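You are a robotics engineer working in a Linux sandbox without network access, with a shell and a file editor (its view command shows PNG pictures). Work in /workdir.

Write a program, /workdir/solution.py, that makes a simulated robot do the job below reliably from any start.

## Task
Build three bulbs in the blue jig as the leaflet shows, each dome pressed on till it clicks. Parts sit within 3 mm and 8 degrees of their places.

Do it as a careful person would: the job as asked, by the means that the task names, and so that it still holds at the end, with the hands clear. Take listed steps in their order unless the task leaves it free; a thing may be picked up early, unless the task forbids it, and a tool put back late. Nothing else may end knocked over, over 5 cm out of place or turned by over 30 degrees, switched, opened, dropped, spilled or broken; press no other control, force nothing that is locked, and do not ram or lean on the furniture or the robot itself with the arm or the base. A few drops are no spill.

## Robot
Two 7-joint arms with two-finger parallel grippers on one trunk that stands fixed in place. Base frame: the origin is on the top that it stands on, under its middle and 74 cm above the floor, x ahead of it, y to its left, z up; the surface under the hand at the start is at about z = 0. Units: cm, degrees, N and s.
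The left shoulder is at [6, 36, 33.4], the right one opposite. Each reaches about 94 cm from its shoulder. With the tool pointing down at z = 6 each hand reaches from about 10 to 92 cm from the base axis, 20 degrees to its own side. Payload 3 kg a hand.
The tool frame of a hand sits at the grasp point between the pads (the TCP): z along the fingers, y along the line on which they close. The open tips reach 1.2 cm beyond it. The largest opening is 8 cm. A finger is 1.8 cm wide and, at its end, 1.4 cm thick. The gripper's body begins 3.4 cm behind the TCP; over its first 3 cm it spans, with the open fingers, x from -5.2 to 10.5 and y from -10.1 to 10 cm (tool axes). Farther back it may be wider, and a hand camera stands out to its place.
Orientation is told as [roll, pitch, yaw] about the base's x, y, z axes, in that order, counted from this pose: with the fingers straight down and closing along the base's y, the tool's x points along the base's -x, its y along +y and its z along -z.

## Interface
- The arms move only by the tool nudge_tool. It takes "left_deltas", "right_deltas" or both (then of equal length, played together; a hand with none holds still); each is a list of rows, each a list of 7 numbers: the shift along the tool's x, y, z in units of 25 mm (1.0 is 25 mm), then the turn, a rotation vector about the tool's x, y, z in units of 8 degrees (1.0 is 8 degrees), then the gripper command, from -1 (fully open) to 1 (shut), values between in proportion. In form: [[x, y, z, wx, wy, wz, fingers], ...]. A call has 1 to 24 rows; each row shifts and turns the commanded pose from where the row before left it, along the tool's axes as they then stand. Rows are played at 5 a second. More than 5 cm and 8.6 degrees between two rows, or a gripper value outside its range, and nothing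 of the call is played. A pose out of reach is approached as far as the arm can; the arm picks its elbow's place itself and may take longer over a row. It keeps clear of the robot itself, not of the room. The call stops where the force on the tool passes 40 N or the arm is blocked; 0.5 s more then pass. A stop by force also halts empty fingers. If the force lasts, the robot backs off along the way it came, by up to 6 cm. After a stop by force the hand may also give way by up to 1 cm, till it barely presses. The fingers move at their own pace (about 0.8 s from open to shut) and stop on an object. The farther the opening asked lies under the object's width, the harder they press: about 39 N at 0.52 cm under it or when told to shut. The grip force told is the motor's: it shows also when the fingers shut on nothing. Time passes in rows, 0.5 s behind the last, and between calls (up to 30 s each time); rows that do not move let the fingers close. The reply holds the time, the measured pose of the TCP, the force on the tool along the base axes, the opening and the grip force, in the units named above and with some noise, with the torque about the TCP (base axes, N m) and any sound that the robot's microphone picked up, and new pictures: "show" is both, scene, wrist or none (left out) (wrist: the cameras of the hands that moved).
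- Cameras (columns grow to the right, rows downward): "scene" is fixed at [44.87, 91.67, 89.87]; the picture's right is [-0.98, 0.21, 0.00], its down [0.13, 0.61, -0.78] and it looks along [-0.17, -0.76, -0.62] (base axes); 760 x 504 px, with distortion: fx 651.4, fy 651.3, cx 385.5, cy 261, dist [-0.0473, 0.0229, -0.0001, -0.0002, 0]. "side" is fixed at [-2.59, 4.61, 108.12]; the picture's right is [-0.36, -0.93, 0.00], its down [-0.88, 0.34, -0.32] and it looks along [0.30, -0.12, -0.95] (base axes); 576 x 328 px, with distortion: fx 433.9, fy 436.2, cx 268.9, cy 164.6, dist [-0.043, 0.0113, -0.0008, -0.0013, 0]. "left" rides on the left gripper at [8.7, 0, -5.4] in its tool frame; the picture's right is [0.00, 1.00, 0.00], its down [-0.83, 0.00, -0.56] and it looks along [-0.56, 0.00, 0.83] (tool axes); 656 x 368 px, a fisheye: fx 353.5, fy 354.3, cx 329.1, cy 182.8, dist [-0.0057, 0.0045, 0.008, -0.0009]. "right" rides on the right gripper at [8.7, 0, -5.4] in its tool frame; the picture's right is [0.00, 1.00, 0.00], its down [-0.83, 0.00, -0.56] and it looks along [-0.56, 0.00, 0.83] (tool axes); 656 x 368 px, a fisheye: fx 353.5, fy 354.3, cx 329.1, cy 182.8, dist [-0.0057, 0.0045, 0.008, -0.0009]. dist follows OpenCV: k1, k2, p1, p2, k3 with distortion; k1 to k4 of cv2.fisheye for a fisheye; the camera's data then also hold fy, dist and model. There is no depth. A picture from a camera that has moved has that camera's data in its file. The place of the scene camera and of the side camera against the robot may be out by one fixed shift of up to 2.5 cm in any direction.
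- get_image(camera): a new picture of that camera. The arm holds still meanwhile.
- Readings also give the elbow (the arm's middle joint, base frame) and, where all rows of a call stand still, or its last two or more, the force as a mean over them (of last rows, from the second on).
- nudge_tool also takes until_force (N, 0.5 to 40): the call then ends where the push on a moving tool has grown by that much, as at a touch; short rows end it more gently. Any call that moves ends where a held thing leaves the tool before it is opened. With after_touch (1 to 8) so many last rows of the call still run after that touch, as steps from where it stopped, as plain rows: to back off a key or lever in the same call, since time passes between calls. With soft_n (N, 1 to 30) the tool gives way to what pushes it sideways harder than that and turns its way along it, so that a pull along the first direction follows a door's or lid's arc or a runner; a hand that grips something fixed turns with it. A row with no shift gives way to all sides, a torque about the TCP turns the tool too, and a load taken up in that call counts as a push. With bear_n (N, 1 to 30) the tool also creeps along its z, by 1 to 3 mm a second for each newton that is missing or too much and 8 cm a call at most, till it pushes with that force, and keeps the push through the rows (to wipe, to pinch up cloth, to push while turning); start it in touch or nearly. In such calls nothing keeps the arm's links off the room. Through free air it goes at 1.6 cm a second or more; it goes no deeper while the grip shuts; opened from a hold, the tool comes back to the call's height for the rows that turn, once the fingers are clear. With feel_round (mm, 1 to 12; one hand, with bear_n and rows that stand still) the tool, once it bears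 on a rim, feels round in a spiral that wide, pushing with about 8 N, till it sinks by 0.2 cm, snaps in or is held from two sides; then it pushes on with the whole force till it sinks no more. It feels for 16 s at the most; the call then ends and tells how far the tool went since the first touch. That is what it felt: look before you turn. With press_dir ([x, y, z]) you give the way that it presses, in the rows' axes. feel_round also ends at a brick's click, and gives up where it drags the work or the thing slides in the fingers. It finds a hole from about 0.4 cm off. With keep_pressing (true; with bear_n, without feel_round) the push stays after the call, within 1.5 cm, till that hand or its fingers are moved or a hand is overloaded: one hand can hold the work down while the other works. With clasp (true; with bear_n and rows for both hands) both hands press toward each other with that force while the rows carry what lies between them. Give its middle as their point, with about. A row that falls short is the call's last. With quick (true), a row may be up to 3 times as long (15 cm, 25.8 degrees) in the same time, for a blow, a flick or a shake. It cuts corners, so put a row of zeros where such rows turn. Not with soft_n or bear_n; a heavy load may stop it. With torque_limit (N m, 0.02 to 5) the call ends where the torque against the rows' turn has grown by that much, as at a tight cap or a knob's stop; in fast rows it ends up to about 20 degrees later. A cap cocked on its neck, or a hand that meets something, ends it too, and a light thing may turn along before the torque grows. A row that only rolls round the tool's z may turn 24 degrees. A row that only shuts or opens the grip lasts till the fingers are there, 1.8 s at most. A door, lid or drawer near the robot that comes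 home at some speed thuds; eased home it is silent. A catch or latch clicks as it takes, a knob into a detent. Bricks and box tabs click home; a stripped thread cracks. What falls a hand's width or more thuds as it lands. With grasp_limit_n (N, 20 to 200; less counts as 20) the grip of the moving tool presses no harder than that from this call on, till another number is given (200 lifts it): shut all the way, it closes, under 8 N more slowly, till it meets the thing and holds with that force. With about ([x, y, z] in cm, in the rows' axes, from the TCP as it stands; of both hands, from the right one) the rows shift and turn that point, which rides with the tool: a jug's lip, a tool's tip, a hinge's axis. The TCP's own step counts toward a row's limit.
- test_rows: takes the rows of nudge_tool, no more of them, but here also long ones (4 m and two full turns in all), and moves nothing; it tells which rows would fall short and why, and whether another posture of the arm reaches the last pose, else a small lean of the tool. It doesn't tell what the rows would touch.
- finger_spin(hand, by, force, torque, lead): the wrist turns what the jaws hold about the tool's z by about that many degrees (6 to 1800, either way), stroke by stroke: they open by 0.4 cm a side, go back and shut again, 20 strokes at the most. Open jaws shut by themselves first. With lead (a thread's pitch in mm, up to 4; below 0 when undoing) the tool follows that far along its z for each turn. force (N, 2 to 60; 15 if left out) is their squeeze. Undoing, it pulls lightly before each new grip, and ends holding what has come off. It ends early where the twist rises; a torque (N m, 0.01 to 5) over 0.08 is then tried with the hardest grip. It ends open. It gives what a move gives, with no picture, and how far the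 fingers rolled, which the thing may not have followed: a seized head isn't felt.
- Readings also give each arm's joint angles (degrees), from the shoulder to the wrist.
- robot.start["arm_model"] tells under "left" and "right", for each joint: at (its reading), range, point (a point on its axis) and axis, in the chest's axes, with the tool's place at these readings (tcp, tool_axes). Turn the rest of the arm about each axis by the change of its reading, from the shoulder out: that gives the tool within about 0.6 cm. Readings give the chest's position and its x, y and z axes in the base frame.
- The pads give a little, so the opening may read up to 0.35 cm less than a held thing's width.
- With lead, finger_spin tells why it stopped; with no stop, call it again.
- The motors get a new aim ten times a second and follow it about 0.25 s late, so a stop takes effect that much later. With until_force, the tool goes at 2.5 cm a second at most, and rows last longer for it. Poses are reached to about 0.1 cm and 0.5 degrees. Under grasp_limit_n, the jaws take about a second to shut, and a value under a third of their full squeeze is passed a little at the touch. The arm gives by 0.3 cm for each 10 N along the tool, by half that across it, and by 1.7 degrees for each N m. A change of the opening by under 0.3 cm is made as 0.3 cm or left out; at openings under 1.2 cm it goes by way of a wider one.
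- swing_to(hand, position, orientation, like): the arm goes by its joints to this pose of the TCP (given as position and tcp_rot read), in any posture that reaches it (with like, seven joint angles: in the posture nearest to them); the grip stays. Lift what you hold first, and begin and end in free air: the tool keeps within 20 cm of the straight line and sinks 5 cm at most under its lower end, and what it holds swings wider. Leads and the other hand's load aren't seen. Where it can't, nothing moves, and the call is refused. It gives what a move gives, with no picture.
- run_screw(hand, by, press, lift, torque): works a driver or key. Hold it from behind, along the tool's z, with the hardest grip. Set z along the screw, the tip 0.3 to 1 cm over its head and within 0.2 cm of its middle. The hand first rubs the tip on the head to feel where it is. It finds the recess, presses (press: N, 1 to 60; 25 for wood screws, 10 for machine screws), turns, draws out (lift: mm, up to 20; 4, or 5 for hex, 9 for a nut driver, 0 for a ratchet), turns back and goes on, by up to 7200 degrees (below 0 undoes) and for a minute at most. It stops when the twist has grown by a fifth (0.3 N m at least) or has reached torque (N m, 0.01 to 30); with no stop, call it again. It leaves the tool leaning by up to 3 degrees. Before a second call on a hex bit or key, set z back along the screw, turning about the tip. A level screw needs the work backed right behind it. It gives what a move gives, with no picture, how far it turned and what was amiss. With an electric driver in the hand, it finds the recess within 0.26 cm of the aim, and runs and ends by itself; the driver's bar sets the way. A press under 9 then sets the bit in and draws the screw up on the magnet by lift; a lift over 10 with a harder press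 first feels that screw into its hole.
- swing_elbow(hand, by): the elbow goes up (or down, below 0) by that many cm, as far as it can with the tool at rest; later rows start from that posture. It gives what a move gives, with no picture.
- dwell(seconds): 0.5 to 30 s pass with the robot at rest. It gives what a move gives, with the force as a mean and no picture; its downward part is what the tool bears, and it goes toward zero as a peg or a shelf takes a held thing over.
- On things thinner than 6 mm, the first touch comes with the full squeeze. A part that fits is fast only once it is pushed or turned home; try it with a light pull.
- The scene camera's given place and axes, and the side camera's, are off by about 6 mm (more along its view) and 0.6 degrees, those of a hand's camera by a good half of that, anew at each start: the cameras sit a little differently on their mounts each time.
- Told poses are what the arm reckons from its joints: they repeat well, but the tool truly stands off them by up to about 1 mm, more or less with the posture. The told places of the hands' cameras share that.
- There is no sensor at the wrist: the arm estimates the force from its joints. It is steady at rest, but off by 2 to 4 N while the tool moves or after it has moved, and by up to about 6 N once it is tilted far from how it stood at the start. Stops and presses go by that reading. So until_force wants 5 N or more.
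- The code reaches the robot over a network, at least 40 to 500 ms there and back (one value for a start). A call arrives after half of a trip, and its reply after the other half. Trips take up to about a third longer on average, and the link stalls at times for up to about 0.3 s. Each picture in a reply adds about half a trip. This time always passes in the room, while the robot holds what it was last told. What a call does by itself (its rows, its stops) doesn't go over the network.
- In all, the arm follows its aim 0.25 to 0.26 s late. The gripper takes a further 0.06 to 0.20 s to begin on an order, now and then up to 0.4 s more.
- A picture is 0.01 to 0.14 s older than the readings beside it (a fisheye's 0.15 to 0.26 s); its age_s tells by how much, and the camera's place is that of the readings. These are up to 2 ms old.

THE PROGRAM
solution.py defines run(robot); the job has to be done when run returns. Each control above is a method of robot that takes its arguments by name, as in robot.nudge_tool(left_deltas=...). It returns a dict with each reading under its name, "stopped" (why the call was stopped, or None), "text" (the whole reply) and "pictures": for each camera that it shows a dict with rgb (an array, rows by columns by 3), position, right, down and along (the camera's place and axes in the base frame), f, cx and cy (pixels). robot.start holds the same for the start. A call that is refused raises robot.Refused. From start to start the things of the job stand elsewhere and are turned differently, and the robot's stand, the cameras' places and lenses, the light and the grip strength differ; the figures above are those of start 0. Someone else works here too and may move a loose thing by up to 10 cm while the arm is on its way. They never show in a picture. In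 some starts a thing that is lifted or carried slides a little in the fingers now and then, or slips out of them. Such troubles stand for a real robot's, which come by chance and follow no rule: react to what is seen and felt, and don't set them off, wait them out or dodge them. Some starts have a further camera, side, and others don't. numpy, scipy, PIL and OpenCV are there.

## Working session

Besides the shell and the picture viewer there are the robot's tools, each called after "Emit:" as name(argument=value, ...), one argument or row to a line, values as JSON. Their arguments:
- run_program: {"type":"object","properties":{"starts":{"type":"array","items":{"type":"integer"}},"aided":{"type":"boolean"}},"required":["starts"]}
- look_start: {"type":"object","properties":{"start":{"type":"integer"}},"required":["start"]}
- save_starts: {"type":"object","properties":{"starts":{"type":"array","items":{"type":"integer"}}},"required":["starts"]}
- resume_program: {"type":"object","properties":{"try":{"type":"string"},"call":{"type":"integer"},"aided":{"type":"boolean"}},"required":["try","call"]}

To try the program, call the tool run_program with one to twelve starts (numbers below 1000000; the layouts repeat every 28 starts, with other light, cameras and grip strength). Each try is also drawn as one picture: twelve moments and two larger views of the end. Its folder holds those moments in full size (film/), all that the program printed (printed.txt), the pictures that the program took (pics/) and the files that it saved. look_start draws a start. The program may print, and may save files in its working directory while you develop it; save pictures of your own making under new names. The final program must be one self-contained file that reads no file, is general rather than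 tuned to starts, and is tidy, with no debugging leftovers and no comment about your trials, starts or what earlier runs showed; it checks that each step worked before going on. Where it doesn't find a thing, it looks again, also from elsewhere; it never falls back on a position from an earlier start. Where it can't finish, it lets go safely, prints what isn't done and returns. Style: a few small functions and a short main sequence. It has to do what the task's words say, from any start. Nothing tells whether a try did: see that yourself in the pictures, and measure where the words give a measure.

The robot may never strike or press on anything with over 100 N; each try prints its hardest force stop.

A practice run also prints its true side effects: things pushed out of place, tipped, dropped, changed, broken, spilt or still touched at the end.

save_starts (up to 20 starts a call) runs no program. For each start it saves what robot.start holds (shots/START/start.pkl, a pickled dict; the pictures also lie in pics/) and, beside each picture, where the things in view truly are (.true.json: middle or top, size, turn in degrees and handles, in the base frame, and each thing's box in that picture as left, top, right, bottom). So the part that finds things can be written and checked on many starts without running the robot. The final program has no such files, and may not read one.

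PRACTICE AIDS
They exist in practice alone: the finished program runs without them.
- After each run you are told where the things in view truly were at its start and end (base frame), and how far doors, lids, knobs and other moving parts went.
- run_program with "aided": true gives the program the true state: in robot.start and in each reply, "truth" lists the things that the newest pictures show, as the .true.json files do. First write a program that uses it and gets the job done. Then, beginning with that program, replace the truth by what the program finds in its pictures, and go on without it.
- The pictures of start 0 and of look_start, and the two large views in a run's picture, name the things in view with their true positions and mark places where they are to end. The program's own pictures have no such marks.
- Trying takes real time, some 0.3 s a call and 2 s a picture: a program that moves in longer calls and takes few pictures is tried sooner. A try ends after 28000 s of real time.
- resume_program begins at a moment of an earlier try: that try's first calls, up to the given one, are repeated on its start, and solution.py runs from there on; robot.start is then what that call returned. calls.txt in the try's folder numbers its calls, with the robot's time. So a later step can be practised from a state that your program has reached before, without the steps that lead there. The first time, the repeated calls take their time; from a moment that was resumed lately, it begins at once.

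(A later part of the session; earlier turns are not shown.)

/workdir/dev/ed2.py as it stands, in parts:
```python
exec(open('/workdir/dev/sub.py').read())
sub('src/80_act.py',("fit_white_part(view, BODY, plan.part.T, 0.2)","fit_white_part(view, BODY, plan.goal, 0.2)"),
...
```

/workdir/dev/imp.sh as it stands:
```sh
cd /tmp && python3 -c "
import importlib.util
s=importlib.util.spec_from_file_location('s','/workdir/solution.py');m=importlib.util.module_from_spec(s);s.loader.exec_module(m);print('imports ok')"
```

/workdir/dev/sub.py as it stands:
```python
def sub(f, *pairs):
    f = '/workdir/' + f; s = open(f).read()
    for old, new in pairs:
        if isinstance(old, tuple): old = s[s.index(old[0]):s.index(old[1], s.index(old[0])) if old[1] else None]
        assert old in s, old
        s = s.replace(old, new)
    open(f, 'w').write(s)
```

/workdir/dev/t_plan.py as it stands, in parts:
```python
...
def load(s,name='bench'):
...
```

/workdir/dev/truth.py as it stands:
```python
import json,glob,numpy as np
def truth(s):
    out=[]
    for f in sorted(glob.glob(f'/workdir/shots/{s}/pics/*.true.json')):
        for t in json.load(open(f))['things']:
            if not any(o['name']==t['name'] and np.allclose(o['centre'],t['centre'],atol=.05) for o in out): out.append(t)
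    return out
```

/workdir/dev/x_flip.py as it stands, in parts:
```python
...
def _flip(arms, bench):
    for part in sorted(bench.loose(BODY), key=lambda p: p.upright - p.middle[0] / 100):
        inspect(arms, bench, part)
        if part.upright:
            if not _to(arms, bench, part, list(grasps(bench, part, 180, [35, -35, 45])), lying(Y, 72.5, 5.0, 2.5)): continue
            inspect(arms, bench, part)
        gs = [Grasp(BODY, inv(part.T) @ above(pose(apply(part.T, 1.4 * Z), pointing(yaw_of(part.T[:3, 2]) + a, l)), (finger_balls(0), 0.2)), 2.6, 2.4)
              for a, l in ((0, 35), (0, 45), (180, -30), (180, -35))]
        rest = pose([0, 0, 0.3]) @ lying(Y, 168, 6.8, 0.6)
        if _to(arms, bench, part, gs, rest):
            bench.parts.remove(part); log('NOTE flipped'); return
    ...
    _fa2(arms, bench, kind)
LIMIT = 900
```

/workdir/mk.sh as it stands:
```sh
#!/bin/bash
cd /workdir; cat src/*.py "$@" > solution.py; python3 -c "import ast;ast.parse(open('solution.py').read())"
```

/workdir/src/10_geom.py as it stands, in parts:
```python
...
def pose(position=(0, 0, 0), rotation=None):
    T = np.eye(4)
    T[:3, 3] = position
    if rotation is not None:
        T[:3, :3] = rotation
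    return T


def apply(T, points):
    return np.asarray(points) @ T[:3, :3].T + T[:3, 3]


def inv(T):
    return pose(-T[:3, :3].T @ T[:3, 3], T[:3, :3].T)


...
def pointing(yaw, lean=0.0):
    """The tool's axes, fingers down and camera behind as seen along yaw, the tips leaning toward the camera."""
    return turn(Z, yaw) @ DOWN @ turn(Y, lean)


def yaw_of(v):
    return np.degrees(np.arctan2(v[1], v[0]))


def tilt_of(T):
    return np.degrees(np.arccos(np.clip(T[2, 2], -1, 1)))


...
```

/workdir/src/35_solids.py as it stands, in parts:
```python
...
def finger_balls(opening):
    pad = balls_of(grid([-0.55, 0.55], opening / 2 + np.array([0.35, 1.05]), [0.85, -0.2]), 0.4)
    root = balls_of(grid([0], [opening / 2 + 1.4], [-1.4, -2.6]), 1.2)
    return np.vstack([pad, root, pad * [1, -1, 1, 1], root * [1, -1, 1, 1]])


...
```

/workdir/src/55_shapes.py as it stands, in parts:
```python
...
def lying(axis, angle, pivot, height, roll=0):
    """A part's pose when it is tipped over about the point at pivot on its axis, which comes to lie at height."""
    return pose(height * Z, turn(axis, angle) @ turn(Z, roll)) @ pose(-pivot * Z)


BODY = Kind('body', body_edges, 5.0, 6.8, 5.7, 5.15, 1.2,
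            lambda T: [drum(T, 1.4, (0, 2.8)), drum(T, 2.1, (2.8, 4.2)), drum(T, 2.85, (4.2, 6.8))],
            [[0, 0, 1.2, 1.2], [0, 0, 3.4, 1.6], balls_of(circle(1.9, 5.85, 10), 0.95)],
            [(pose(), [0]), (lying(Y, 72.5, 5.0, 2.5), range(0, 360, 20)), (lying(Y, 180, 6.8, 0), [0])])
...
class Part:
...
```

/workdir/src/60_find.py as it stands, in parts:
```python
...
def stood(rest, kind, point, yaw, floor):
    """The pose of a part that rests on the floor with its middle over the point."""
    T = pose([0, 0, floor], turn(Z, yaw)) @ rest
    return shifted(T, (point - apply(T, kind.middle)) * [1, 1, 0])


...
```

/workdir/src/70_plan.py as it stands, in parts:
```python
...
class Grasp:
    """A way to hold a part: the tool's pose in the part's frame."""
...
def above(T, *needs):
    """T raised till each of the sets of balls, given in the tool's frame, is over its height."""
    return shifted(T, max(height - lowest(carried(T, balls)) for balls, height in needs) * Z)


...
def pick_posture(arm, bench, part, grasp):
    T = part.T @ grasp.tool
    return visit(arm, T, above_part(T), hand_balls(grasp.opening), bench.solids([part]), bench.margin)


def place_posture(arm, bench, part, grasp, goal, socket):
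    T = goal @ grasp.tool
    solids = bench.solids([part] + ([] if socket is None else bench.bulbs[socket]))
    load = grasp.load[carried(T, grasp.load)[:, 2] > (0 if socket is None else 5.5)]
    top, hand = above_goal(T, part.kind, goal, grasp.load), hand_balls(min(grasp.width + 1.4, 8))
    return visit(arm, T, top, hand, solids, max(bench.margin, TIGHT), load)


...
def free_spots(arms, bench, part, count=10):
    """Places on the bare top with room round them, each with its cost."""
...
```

```bash
cd /workdir && cat src/55_shapes.py | sed -n 1,147p; grep -n "def pointing" -A8 src/*.py; cat /tmp/t.py
```

```text
# ---------------------------------------------------------------- what the things look like

PITCH = 8.8             # between the jig's sockets
JIG_TOP, TRAY_TOP = 1.15, 0.6
TRAY_HALF = np.array([11.4, 7.15])

BODY_PROFILE = np.array([(0, 2.4), (1.18, 2.4), (2.85, 5.7), (2.85, 6.8), (0, 6.8)])
PLATE_PROFILE = np.array([(0, 0), (2.53, 0), (2.53, 0.15), (0, 0.15)])
KNOB_PROFILE = np.array([(0, 0.15), (0.6, 0.15), (0.6, 1.4), (0, 1.4)])
DOME_PROFILE = np.array([(0, 0), (2.55, 0)] + [(2.95 * np.cos(a), 1.15 + 2.95 * np.sin(a))
                                               for a in np.radians(np.linspace(-12, 90, 18))])


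def body_edges(eye):
    outline = lathe_outline(BODY_PROFILE, eye)
    if eye[2] < -5:     # the cap stands before it
        return outline[np.min([passes(outline, eye, z) for z in (0, 1.2, 2.3)], 0) > 1.3]
    return np.concatenate([outline, hoop(2.68, 6.8, 1, eye, 36)]) if eye[2] > 9.5 else outline


def plate_edges(eye):
    disc = lathe_outline(PLATE_PROFILE, eye)
    if eye[2] < 0:
        return disc
    return np.concatenate([disc[passes(disc, eye, 1.4) > 0.7], lathe_outline(KNOB_PROFILE, eye, 24) * [[1], [-1]]])


def dome_edges(eye):
    return lathe_outline(DOME_PROFILE, eye)


def jig_outline(eye):
    """The long sides of the jig's plate, and its ends beside the clamps; blue counts as bright."""
    edges = []
    for side in (1, -1):
        z = JIG_TOP if eye[1] * side < 2.97 else 0.0
        edges.append(line([-12.45, side * 2.97, z], [12.45, side * 2.97, z], -side * Y, eye, 40))
        z = JIG_TOP if eye[0] * side < 12.45 else 0.0
        edges += [line([side * 12.45, y * 1.5, z], [side * 12.45, y * 2.9, z], -side * X, eye, 4) for y in (1, -1)]
    edges = np.concatenate(edges)
    return edges[np.min([passes(edges, eye, z, i * PITCH * X) for i in (-1, 0, 1) for z in (2, 3.1)], 0) > 2]


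def jig_rings(eye):
    """The near outer and the far inner edges of the sockets' lit tops."""
    edges = []
    for centre in np.outer([-1, 0, 1], PITCH * X):
        out = circle(1.0, 0.0, 40)
        toward, unslotted = out @ unit((eye - centre) * [1, 1, 0]), np.abs(out[:, 1]) > 0.4
        edges += [hoop(1.8, 3.1, -1, eye, 40, centre)[unslotted & (toward > 0.3)],
                  hoop(1.13, 2.88, 1, eye, 40, centre)[unslotted & (toward < -0.3)]]
    return np.concatenate(edges)


def tray_edges(eye):
    """The outline of the dark tray."""
    edges = []
    for out, along in ((X, Y), (-X, Y), (Y, X), (-Y, X)):
        far, half = np.abs([out[:2], along[:2]]) @ TRAY_HALF
        middle = far * out + TRAY_TOP * (eye @ out < far) * Z
        edges.append(line(middle - half * along, middle + half * along, out, eye, 30))
    return np.concatenate(edges)


def driver_blocks(eye):
    """The driver's convex pieces from back to front, each with how green and how yellow it is."""
    board = [(grid([-0.8, 0.8], [-0.45, -0.29], [0, 3]), (1, 0))]
    coil = [(grid([-0.73, 0.73], [-0.29, 0.45], [0.1, 1.2]), (0, 1))]
    caps = [(np.vstack([circle(0.37, z, 12) + [x, 0.08, 0] for z in (1.7, 2.95)]), (0.3, 0)) for x in (-0.4, 0.4)]
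    pieces = coil + caps if eye[2] > 1.5 else caps + coil
    return board + pieces if eye[1] > -0.29 else pieces + board


class Kind:
    """A kind of part. Its frame has its origin in the middle of its foot and z up along its axis."""

    def __init__(self, name, edges, middle, height, width, grip, seat, solids, balls, rests):
        self.name, self.edges, self.solids, self.balls = name, edges, solids, np.vstack(balls)
        self.middle, self.height = middle * Z, height
        self.width = width          # between the fingers
        self.grip = grip            # how far above its foot the fingertips end
        self.seat = seat            # how far above the top its foot is in a finished bulb
        self.rests = rests          # the poses in which it can lie on a level top, each with the yaws that differ


def lying(axis, angle, pivot, height, roll=0):
    """A part's pose when it is tipped over about the point at pivot on its axis, which comes to lie at height."""
    return pose(height * Z, turn(axis, angle) @ turn(Z, roll)) @ pose(-pivot * Z)


BODY = Kind('body', body_edges, 5.0, 6.8, 5.7, 5.15, 1.2,
            lambda T: [drum(T, 1.4, (0, 2.8)), drum(T, 2.1, (2.8, 4.2)), drum(T, 2.85, (4.2, 6.8))],
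            [[0, 0, 1.2, 1.2], [0, 0, 3.4, 1.6], balls_of(circle(1.9, 5.85, 10), 0.95)],
            [(pose(), [0]), (lying(Y, 72.5, 5.0, 2.5), range(0, 360, 20)), (lying(Y, 180, 6.8, 0), [0])])
DRIVER = Kind('driver', None, 1.5, 3.0, 0.9, 2.5, 4.0,
              lambda T: [box(T, (-0.8, 0.8), (-0.45, 0.45), (0, 3))],
              [balls_of(grid([-0.4, 0.4], [0], [0.45, 1.5, 2.55]), 0.45)],
              [(T, range(0, 360, 15)) for T in [pose()] + [lying(Y, 90, 1.5, height, roll) for roll, height in (
                  (0, 0.8), (90, 0.45), (180, 0.8), (270, 0.45))]])
PLATE = Kind('plate', plate_edges, 0.15, 1.4, 1.2, 0.4, 7.1,
             lambda T: [drum(T, 2.55, (0, 0.15)), drum(T, 0.6, (0, 1.4))],
             [balls_of(circle(2.2, 0.35, 16), 0.35), [0, 0, 0.7, 0.7]],
             [(pose(), [0])])
DOME = Kind('dome', dome_edges, 1.15, 4.1, 5.9, 0.5, 7.35,
            lambda T: [drum(T, 2.95, (0, 2.7)), drum(T, 2.5, (2.7, 4.1))],
            [balls_of(circle(1.8, 1.15, 10), 1.15), [0, 0, 2.1, 2.0]],
            [(pose(), [0])])
KINDS = [BODY, DRIVER, PLATE, DOME]


class Part:
    def __init__(self, kind, T, match=1.0, distance=0.0):
        self.kind, self.T = kind, T
        self.match, self.distance = match, distance     # how well it fitted its picture, and from how far
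        self.inspected = False                          # whether it has been seen from nearby, its turn included
        self.moved = False                              # whether the robot has set it down where it is
        self.missed = []                                # arms and tool poses with which it wasn't picked up

    def update(self, new):
        """Takes over a new sighting. A round part that has kept its place has also kept its turn."""
        tipped = abs(tilt_of(new.T) - tilt_of(self.T)) > 20
        if self.kind is not new.kind or tipped or np.linalg.norm(new.middle - self.middle) > 0.8:
            self.inspected = False
        elif self.upright and self.kind is not DRIVER:
            new.T = pose(new.T[:3, 3], self.T[:3, :3])
        self.kind, self.T, self.match, self.distance = new.kind, new.T, new.match, new.distance

    @property
    def middle(self):
        return apply(self.T, self.kind.middle)

    @property
    def upright(self):
        return tilt_of(self.T) < 20

    @property
    def on_head(self):
        return tilt_of(self.T) > 135

    @property
    def solids(self):
        return self.kind.solids(self.T)

    @property
    def hull(self):
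        balls = carried(self.T, self.kind.balls)
        return (balls[:, None, :3] + balls[:, None, 3:] * unit(grid(*[[-1, 0, 1]] * 3))).reshape(-1, 3)
src/10_geom.py:71:def pointing(yaw, lean=0.0):
src/10_geom.py-72-    """The tool's axes, fingers down and camera behind as seen along yaw, the tips leaning toward the camera."""
src/10_geom.py-73-    return turn(Z, yaw) @ DOWN @ turn(Y, lean)
src/10_geom.py-74-
src/10_geom.py-75-
src/10_geom.py-76-def yaw_of(v):
src/10_geom.py-77-    return np.degrees(np.arctan2(v[1], v[0]))
src/10_geom.py-78-
src/10_geom.py-79-
import sys; sys.argv=sys.argv[:1]; __name__='x'
exec(open('/workdir/dev/t_plan.py').read())
exec(open("/workdir/dev/x_flip.py").read()); log=print
def pick(b,p): print('  plan',desc(p),'goal tilt %.0f'%tilt_of(p.goal))
def carry(b,p): pass
def set_down(b,p): p.part.T=p.goal
def inspect(*a): pass
for s in (56,69,73,60):
    arms,b,d=load(s); _flip(arms,b)
    rng=np.random.default_rng(s)
    part=Part(BODY,stood(BODY.rests[2][0],BODY,next(free_spots(arms,b,Part(BODY,pose([rng.uniform(15,45),b.jig[1,3]+rng.uniform(-30,30),0]))))[0],0,0)); b.parts.append(part)
    t=time.process_time(); p=plan_freeing(arms,b,part); print(s,part.middle.round(),p and desc(p),'%.0fs'%(time.process_time()-t))
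```

```bash
cd /workdir && cat > /tmp/t2.py <<'EOF'
import sys; sys.argv=sys.argv[:1]; __name__='x'
exec(open('/workdir/dev/t_plan.py').read())
arms,b,d=load(56)
spot=next(free_spots(arms,b,Part(BODY,pose([35,b.jig[1,3]-20,0]))))[0]
for yaw in (0,90,180):
  part=Part(BODY,stood(BODY.rests[1][0],BODY,spot,yaw,0)); b.parts.append(part)
  for a,l in ((0,35),(0,45),(0,55),(180,-30),(180,-35),(0,-35),(180,35),(180,45),(180,55)):
    g=Grasp(BODY, inv(part.T) @ above(pose(apply(part.T, 1.4 * Z), pointing(yaw_of(part.T[:3, 2]) + a, l)), (finger_balls(0), 0.2)), 2.6, 2.4)
    pk=[pick_posture(arm,b,part,g)[0] is not None for arm in arms]
    out=[]
    for th in (150,160,170):
        rest=lying(Y,th,6.8,2.85*np.sin(np.radians(180-th))+.1)
        goals=[stood(rest,BODY,spot,an,0) for an in range(0,360,30)]
        out.append((th,round(180-tilt_of(goals[0]@g.tool)),sum(place_posture(arms[1],b,part,g,go_,None)[0] is not None for go_ in goals)))
    print(yaw,a,l,pk,out)
  b.parts.remove(part)
EOF
python3 /tmp/t2.py
```

```text
0 0 35 [False, True] [(150, 112, 0), (160, 122, 0), (170, 132, 0)]
0 0 45 [False, True] [(150, 122, 0), (160, 132, 0), (170, 142, 0)]
0 0 55 [False, False] [(150, 132, 0), (160, 142, 0), (170, 153, 0)]
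0 180 -30 [False, True] [(150, 108, 0), (160, 117, 0), (170, 128, 0)]
0 180 -35 [False, False] [(150, 112, 0), (160, 122, 0), (170, 132, 0)]
0 0 -35 [False, False] [(150, 42, 10), (160, 52, 7), (170, 62, 6)]
0 180 35 [False, True] [(150, 42, 10), (160, 52, 7), (170, 62, 0)]
0 180 45 [False, False] [(150, 33, 10), (160, 42, 10), (170, 52, 7)]
0 180 55 [False, False] [(150, 22, 12), (160, 33, 10), (170, 42, 9)]
90 0 35 [False, True] [(150, 112, 0), (160, 122, 0), (170, 132, 0)]
90 0 45 [False, True] [(150, 122, 0), (160, 132, 0), (170, 142, 0)]
90 0 55 [False, False] [(150, 132, 0), (160, 142, 0), (170, 153, 0)]
90 180 -30 [False, True] [(150, 108, 0), (160, 117, 0), (170, 128, 0)]
90 180 -35 [False, False] [(150, 112, 0), (160, 122, 0), (170, 132, 0)]
90 0 -35 [False, False] [(150, 42, 10), (160, 52, 7), (170, 62, 6)]
90 180 35 [False, False] [(150, 42, 10), (160, 52, 7), (170, 62, 0)]
90 180 45 [False, False] [(150, 33, 10), (160, 42, 10), (170, 52, 7)]
90 180 55 [False, False] [(150, 22, 12), (160, 33, 10), (170, 42, 9)]
180 0 35 [False, True] [(150, 112, 0), (160, 122, 0), (170, 132, 0)]
180 0 45 [False, True] [(150, 122, 0), (160, 132, 0), (170, 142, 0)]
180 0 55 [False, False] [(150, 132, 0), (160, 142, 0), (170, 153, 0)]
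180 180 -30 [False, True] [(150, 108, 0), (160, 117, 0), (170, 128, 0)]
180 180 -35 [False, False] [(150, 112, 0), (160, 122, 0), (170, 132, 0)]
180 0 -35 [False, False] [(150, 42, 10), (160, 52, 7), (170, 62, 6)]
180 180 35 [False, True] [(150, 42, 10), (160, 52, 7), (170, 62, 0)]
180 180 45 [False, True] [(150, 33, 10), (160, 42, 10), (170, 52, 7)]
180 180 55 [False, False] [(150, 22, 12), (160, 33, 10), (170, 42, 9)]
```

```bash
cd /workdir && python3 - <<'EOF'
exec(open('/workdir/dev/sub.py').read())
sub('dev/x_flip.py',("((0, 35), (0, 45), (180, -30), (180, -35))","((180, 35), (180, 30), (180, 40))"),("rest = pose([0, 0, 0.3]) @ lying(Y, 168, 6.8, 0.6)","rest = lying(Y, 157, 6.8, 1.25)"),("LIMIT = 900","LIMIT = 1200"))
EOF
python3 /tmp/t.py && ./mk.sh dev/log.py dev/x_flip.py && bash dev/imp.sh
```

```text
  plan l c6.2 s[41. 13.] lean35 goal tilt 72
  plan r c8.8 s[41. 11.] lean35 goal tilt 157
NOTE flipped
56 [ 46. -63.   2.] r c17.7 s[ 50. -60.] lean45 8s
  plan l c9.1 s[44.  1.] lean40 goal tilt 157
NOTE flipped
69 [ 46. -68.   2.] r c20.4 s[ 44. -72.] lean55 3s
  plan r c8.8 s[27. 15.] lean40 goal tilt 157
NOTE flipped
73 [26. 13.  2.] r c18.6 s[29. 17.] lean45 5s
  plan l c7.5 s[32. 13.] lean35 goal tilt 72
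  plan r c7.0 s[18. 19.] lean45 goal tilt 72
  plan l c9.1 s[ 14. -15.] lean35 goal tilt 72
60 [ 46. -49.   2.] r c21.0 s[ 46. -44.] lean55 4s
imports ok
```

Emit:
run_program(
  starts=[193,196,209,213],
  aided=true,
)

```text
start 193: the program ran to its end; ended at 426 s after 253 calls; force stops 0; side effects: none; picture: runs/031_start193/film.png
truly, at the start (base frame, cm): bulb body middle [42.6, 6.4, 3.4], turned -44.0 degrees; bulb driver middle [44.6, 14.9, 1.5], turned 13.0 degrees; diode plate middle [44.5, -40.6, 0.7], turned 63.0 degrees; bulb body middle [27.7, 21.8, 4.0], turned -75.0 degrees; bulb driver middle [13.8, -8.3, 1.5], turned -159.0 degrees; diode plate middle [37.9, -57.1, 0.7], turned -150.0 degrees; bulb body middle [28.1, 7.9, 4.0], turned -3.0 degrees; bulb driver middle [19.9, -3.2, 1.5], turned -171.0 degrees; diode plate middle [27.7, -36.8, 0.7], turned 146.0 degrees; opal dome middle [16.1, -21.5, 2.1], turned -81.0 degrees; opal dome middle [23.0, -60.2, 2.1], turned -152.0 degrees; opal dome middle [40.8, -15.3, 2.1], turned 160.0 degrees; leaflet middle [59.9, -12.9, 13.3], turned -95.0 degrees
truly, at the end (base frame, cm): bulb body middle [29.2, -21.8, 4.6], turned -90.0 degrees; bulb driver middle [44.6, 14.9, 1.5], turned 13.0 degrees; diode plate middle [44.5, -40.6, 0.7], turned 63.0 degrees; bulb body middle [29.2, -13.0, 4.6], turned -91.0 degrees; bulb driver middle [42.2, -0.9, 1.5], turned -45.0 degrees; diode plate middle [37.9, -57.1, 0.7], turned -150.0 degrees; bulb body middle [29.2, -4.2, 4.6], turned -89.0 degrees; bulb driver middle [19.9, -3.2, 1.5], turned -171.0 degrees; diode plate middle [27.7, -36.8, 0.7], turned 146.0 degrees; opal dome middle [16.1, -21.5, 2.1], turned -81.0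 degrees; opal dome middle [23.0, -60.2, 2.1], turned -152.0 degrees; opal dome middle [40.8, -15.3, 2.1], turned 160.0 degrees

start 196: the program ran to its end; ended at 484 s after 253 calls; force stops 0; side effects: none; picture: runs/031_start196/film.png
truly, at the start (base frame, cm): bulb body middle [48.7, 8.7, 3.4], turned -147.0 degrees; bulb driver middle [7.5, 7.7, 1.5], turned -10.0 degrees; diode plate middle [20.5, -26.7, 0.7], turned -174.0 degrees; bulb body middle [22.2, 26.7, 4.0], turned 54.0 degrees; bulb driver middle [29.5, 19.6, 2.1], turned 80.0 degrees; diode plate middle [19.6, -49.1, 0.7], turned -68.0 degrees; bulb body middle [19.4, -9.3, 3.4], turned -141.0 degrees; bulb driver middle [25.8, 13.8, 2.1], turned 21.0 degrees; diode plate middle [15.1, -62.6, 0.7], turned 139.0 degrees; opal dome middle [33.4, -32.1, 2.1], turned -107.0 degrees; opal dome middle [42.2, -12.7, 2.1], turned -163.0 degrees; opal dome middle [34.9, -53.4, 2.1], turned -72.0 degrees; leaflet middle [59.6, -18.6, 13.3], turned -92.0 degrees
truly, at the end (base frame, cm): bulb body middle [29.2, -21.8, 4.6], turned -84.0 degrees; bulb driver middle [7.5, 7.7, 1.5], turned -10.0 degrees; diode plate middle [20.5, -26.7, 0.7], turned -174.0 degrees; bulb body middle [29.2, -13.0, 4.6], turned 90.0 degrees; bulb driver middle [29.5, 19.6, 2.1], turned 80.0 degrees; diode plate middle [19.6, -49.1, 0.7], turned -68.0 degrees; bulb body middle [29.2, -4.2, 4.6], turned -85.0 degrees; bulb driver middle [25.8, 13.8, 2.1], turned 21.0 degrees; diode plate middle [15.1, -62.6, 0.7], turned 139.0 degrees; opal dome middle [33.4, -32.1, 2.1], turned -107.0 degrees; opal dome middle [42.2, -12.7, 2.1], turned -163.0 degrees; opal dome middle [34.9, -53.4,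 2.1], turned -72.0 degrees

start 209: the program ran to its end; ended at 638 s after 317 calls; force stops 1, the hardest at 40 N; side effects: none; picture: runs/031_start209/film.png
truly, at the start (base frame, cm): bulb body middle [16.7, -25.8, 3.4], turned 142.0 degrees; bulb driver middle [45.1, -12.5, 1.5], turned 96.0 degrees; diode plate middle [42.1, -39.6, 0.7], turned 73.0 degrees; bulb body middle [23.0, -4.7, 4.0], turned -153.0 degrees; bulb driver middle [39.9, -8.9, 1.5], turned 46.0 degrees; diode plate middle [26.1, -72.4, 0.7], turned -161.0 degrees; bulb body middle [40.1, -16.9, 2.0], turned 61.0 degrees; bulb driver middle [42.4, -13.1, 1.5], turned 83.0 degrees; diode plate middle [36.7, -77.0, 0.7], turned -18.0 degrees; opal dome middle [39.6, -27.9, 2.1], turned -106.0 degrees; opal dome middle [19.9, -42.7, 2.1], turned 40.0 degrees; opal dome middle [34.8, -60.2, 2.1], turned 147.0 degrees; leaflet middle [59.3, -31.5, 13.3], turned -93.0 degrees
truly, at the end (base frame, cm): bulb body middle [29.2, -46.7, 4.6], turned -89.0 degrees; bulb driver middle [12.3, -12.0, 1.5], turned 0.0 degrees; diode plate middle [42.1, -39.6, 0.7], turned 73.0 degrees; bulb body middle [29.2, -29.2, 4.6], turned -90.0 degrees; bulb driver middle [39.9, -8.9, 1.5], turned 46.0 degrees; diode plate middle [26.1, -72.4, 0.7], turned -161.0 degrees; bulb body middle [29.2, -38.0, 4.6], turned 90.0 degrees; bulb driver middle [42.4, -12.9, 1.5], turned 82.0 degrees; diode plate middle [36.7, -77.0, 0.7], turned -18.0 degrees; opal dome middle [39.6, -27.9, 2.1], turned -106.0 degrees; opal dome middle [46.2, 2.1, 2.1], turned -50.0 degrees; opal dome middle [34.8, -60.2, 2.1], turned 147.0 degrees

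start 213: the program ran to its end; ended at 374 s after 213 calls; force stops 1, the hardest at 40 N; side effects: none; picture: runs/031_start213/film.png
truly, at the start (base frame, cm): bulb body middle [12.8, -1.1, 3.4], turned -117.0 degrees; bulb driver middle [16.7, 7.4, 1.5], turned 8.0 degrees; diode plate middle [12.6, -17.9, 0.7], turned 159.0 degrees; bulb body middle [34.3, 31.2, 2.0], turned 26.0 degrees; bulb driver middle [10.9, 14.1, 1.5], turned 10.0 degrees; diode plate middle [16.2, -9.8, 0.7], turned 167.0 degrees; bulb body middle [38.8, -2.3, 3.4], turned -133.0 degrees; bulb driver middle [13.4, 10.0, 1.5], turned -10.0 degrees; diode plate middle [19.0, -48.0, 0.7], turned -129.0 degrees; opal dome middle [39.0, -18.4, 2.1], turned -38.0 degrees; opal dome middle [38.8, -40.0, 2.1], turned 93.0 degrees; opal dome middle [52.2, -49.4, 2.1], turned 179.0 degrees; leaflet middle [61.5, -8.7, 13.3], turned -91.0 degrees; scrap tray middle [32.2, 46.0, 1.5], turned -90.0 degrees
truly, at the end (base frame, cm): bulb body middle [29.2, -4.2, 4.6], turned -91.0 degrees; bulb driver middle [16.7, 7.4, 1.5], turned 8.0 degrees; diode plate middle [12.6, -17.9, 0.7], turned 159.0 degrees; bulb body middle [29.2, -21.8, 4.6], turned -91.0 degrees; bulb driver middle [10.9, 14.1, 1.5], turned 10.0 degrees; diode plate middle [16.2, -9.8, 0.7], turned 167.0 degrees; bulb body middle [29.2, -13.0, 4.6], turned -91.0 degrees; bulb driver middle [13.4, 10.0, 1.5], turned -10.0 degrees; diode plate middle [19.0, -48.0, 0.7], turned -129.0 degrees; opal dome middle [39.0, -18.4, 2.1], turned -38.0 degrees; opal dome middle [38.8, -40.0, 2.1], turned 93.0 degrees; opal dome middle [52.2, -49.4, 2.1], turned 179.0 degrees
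```

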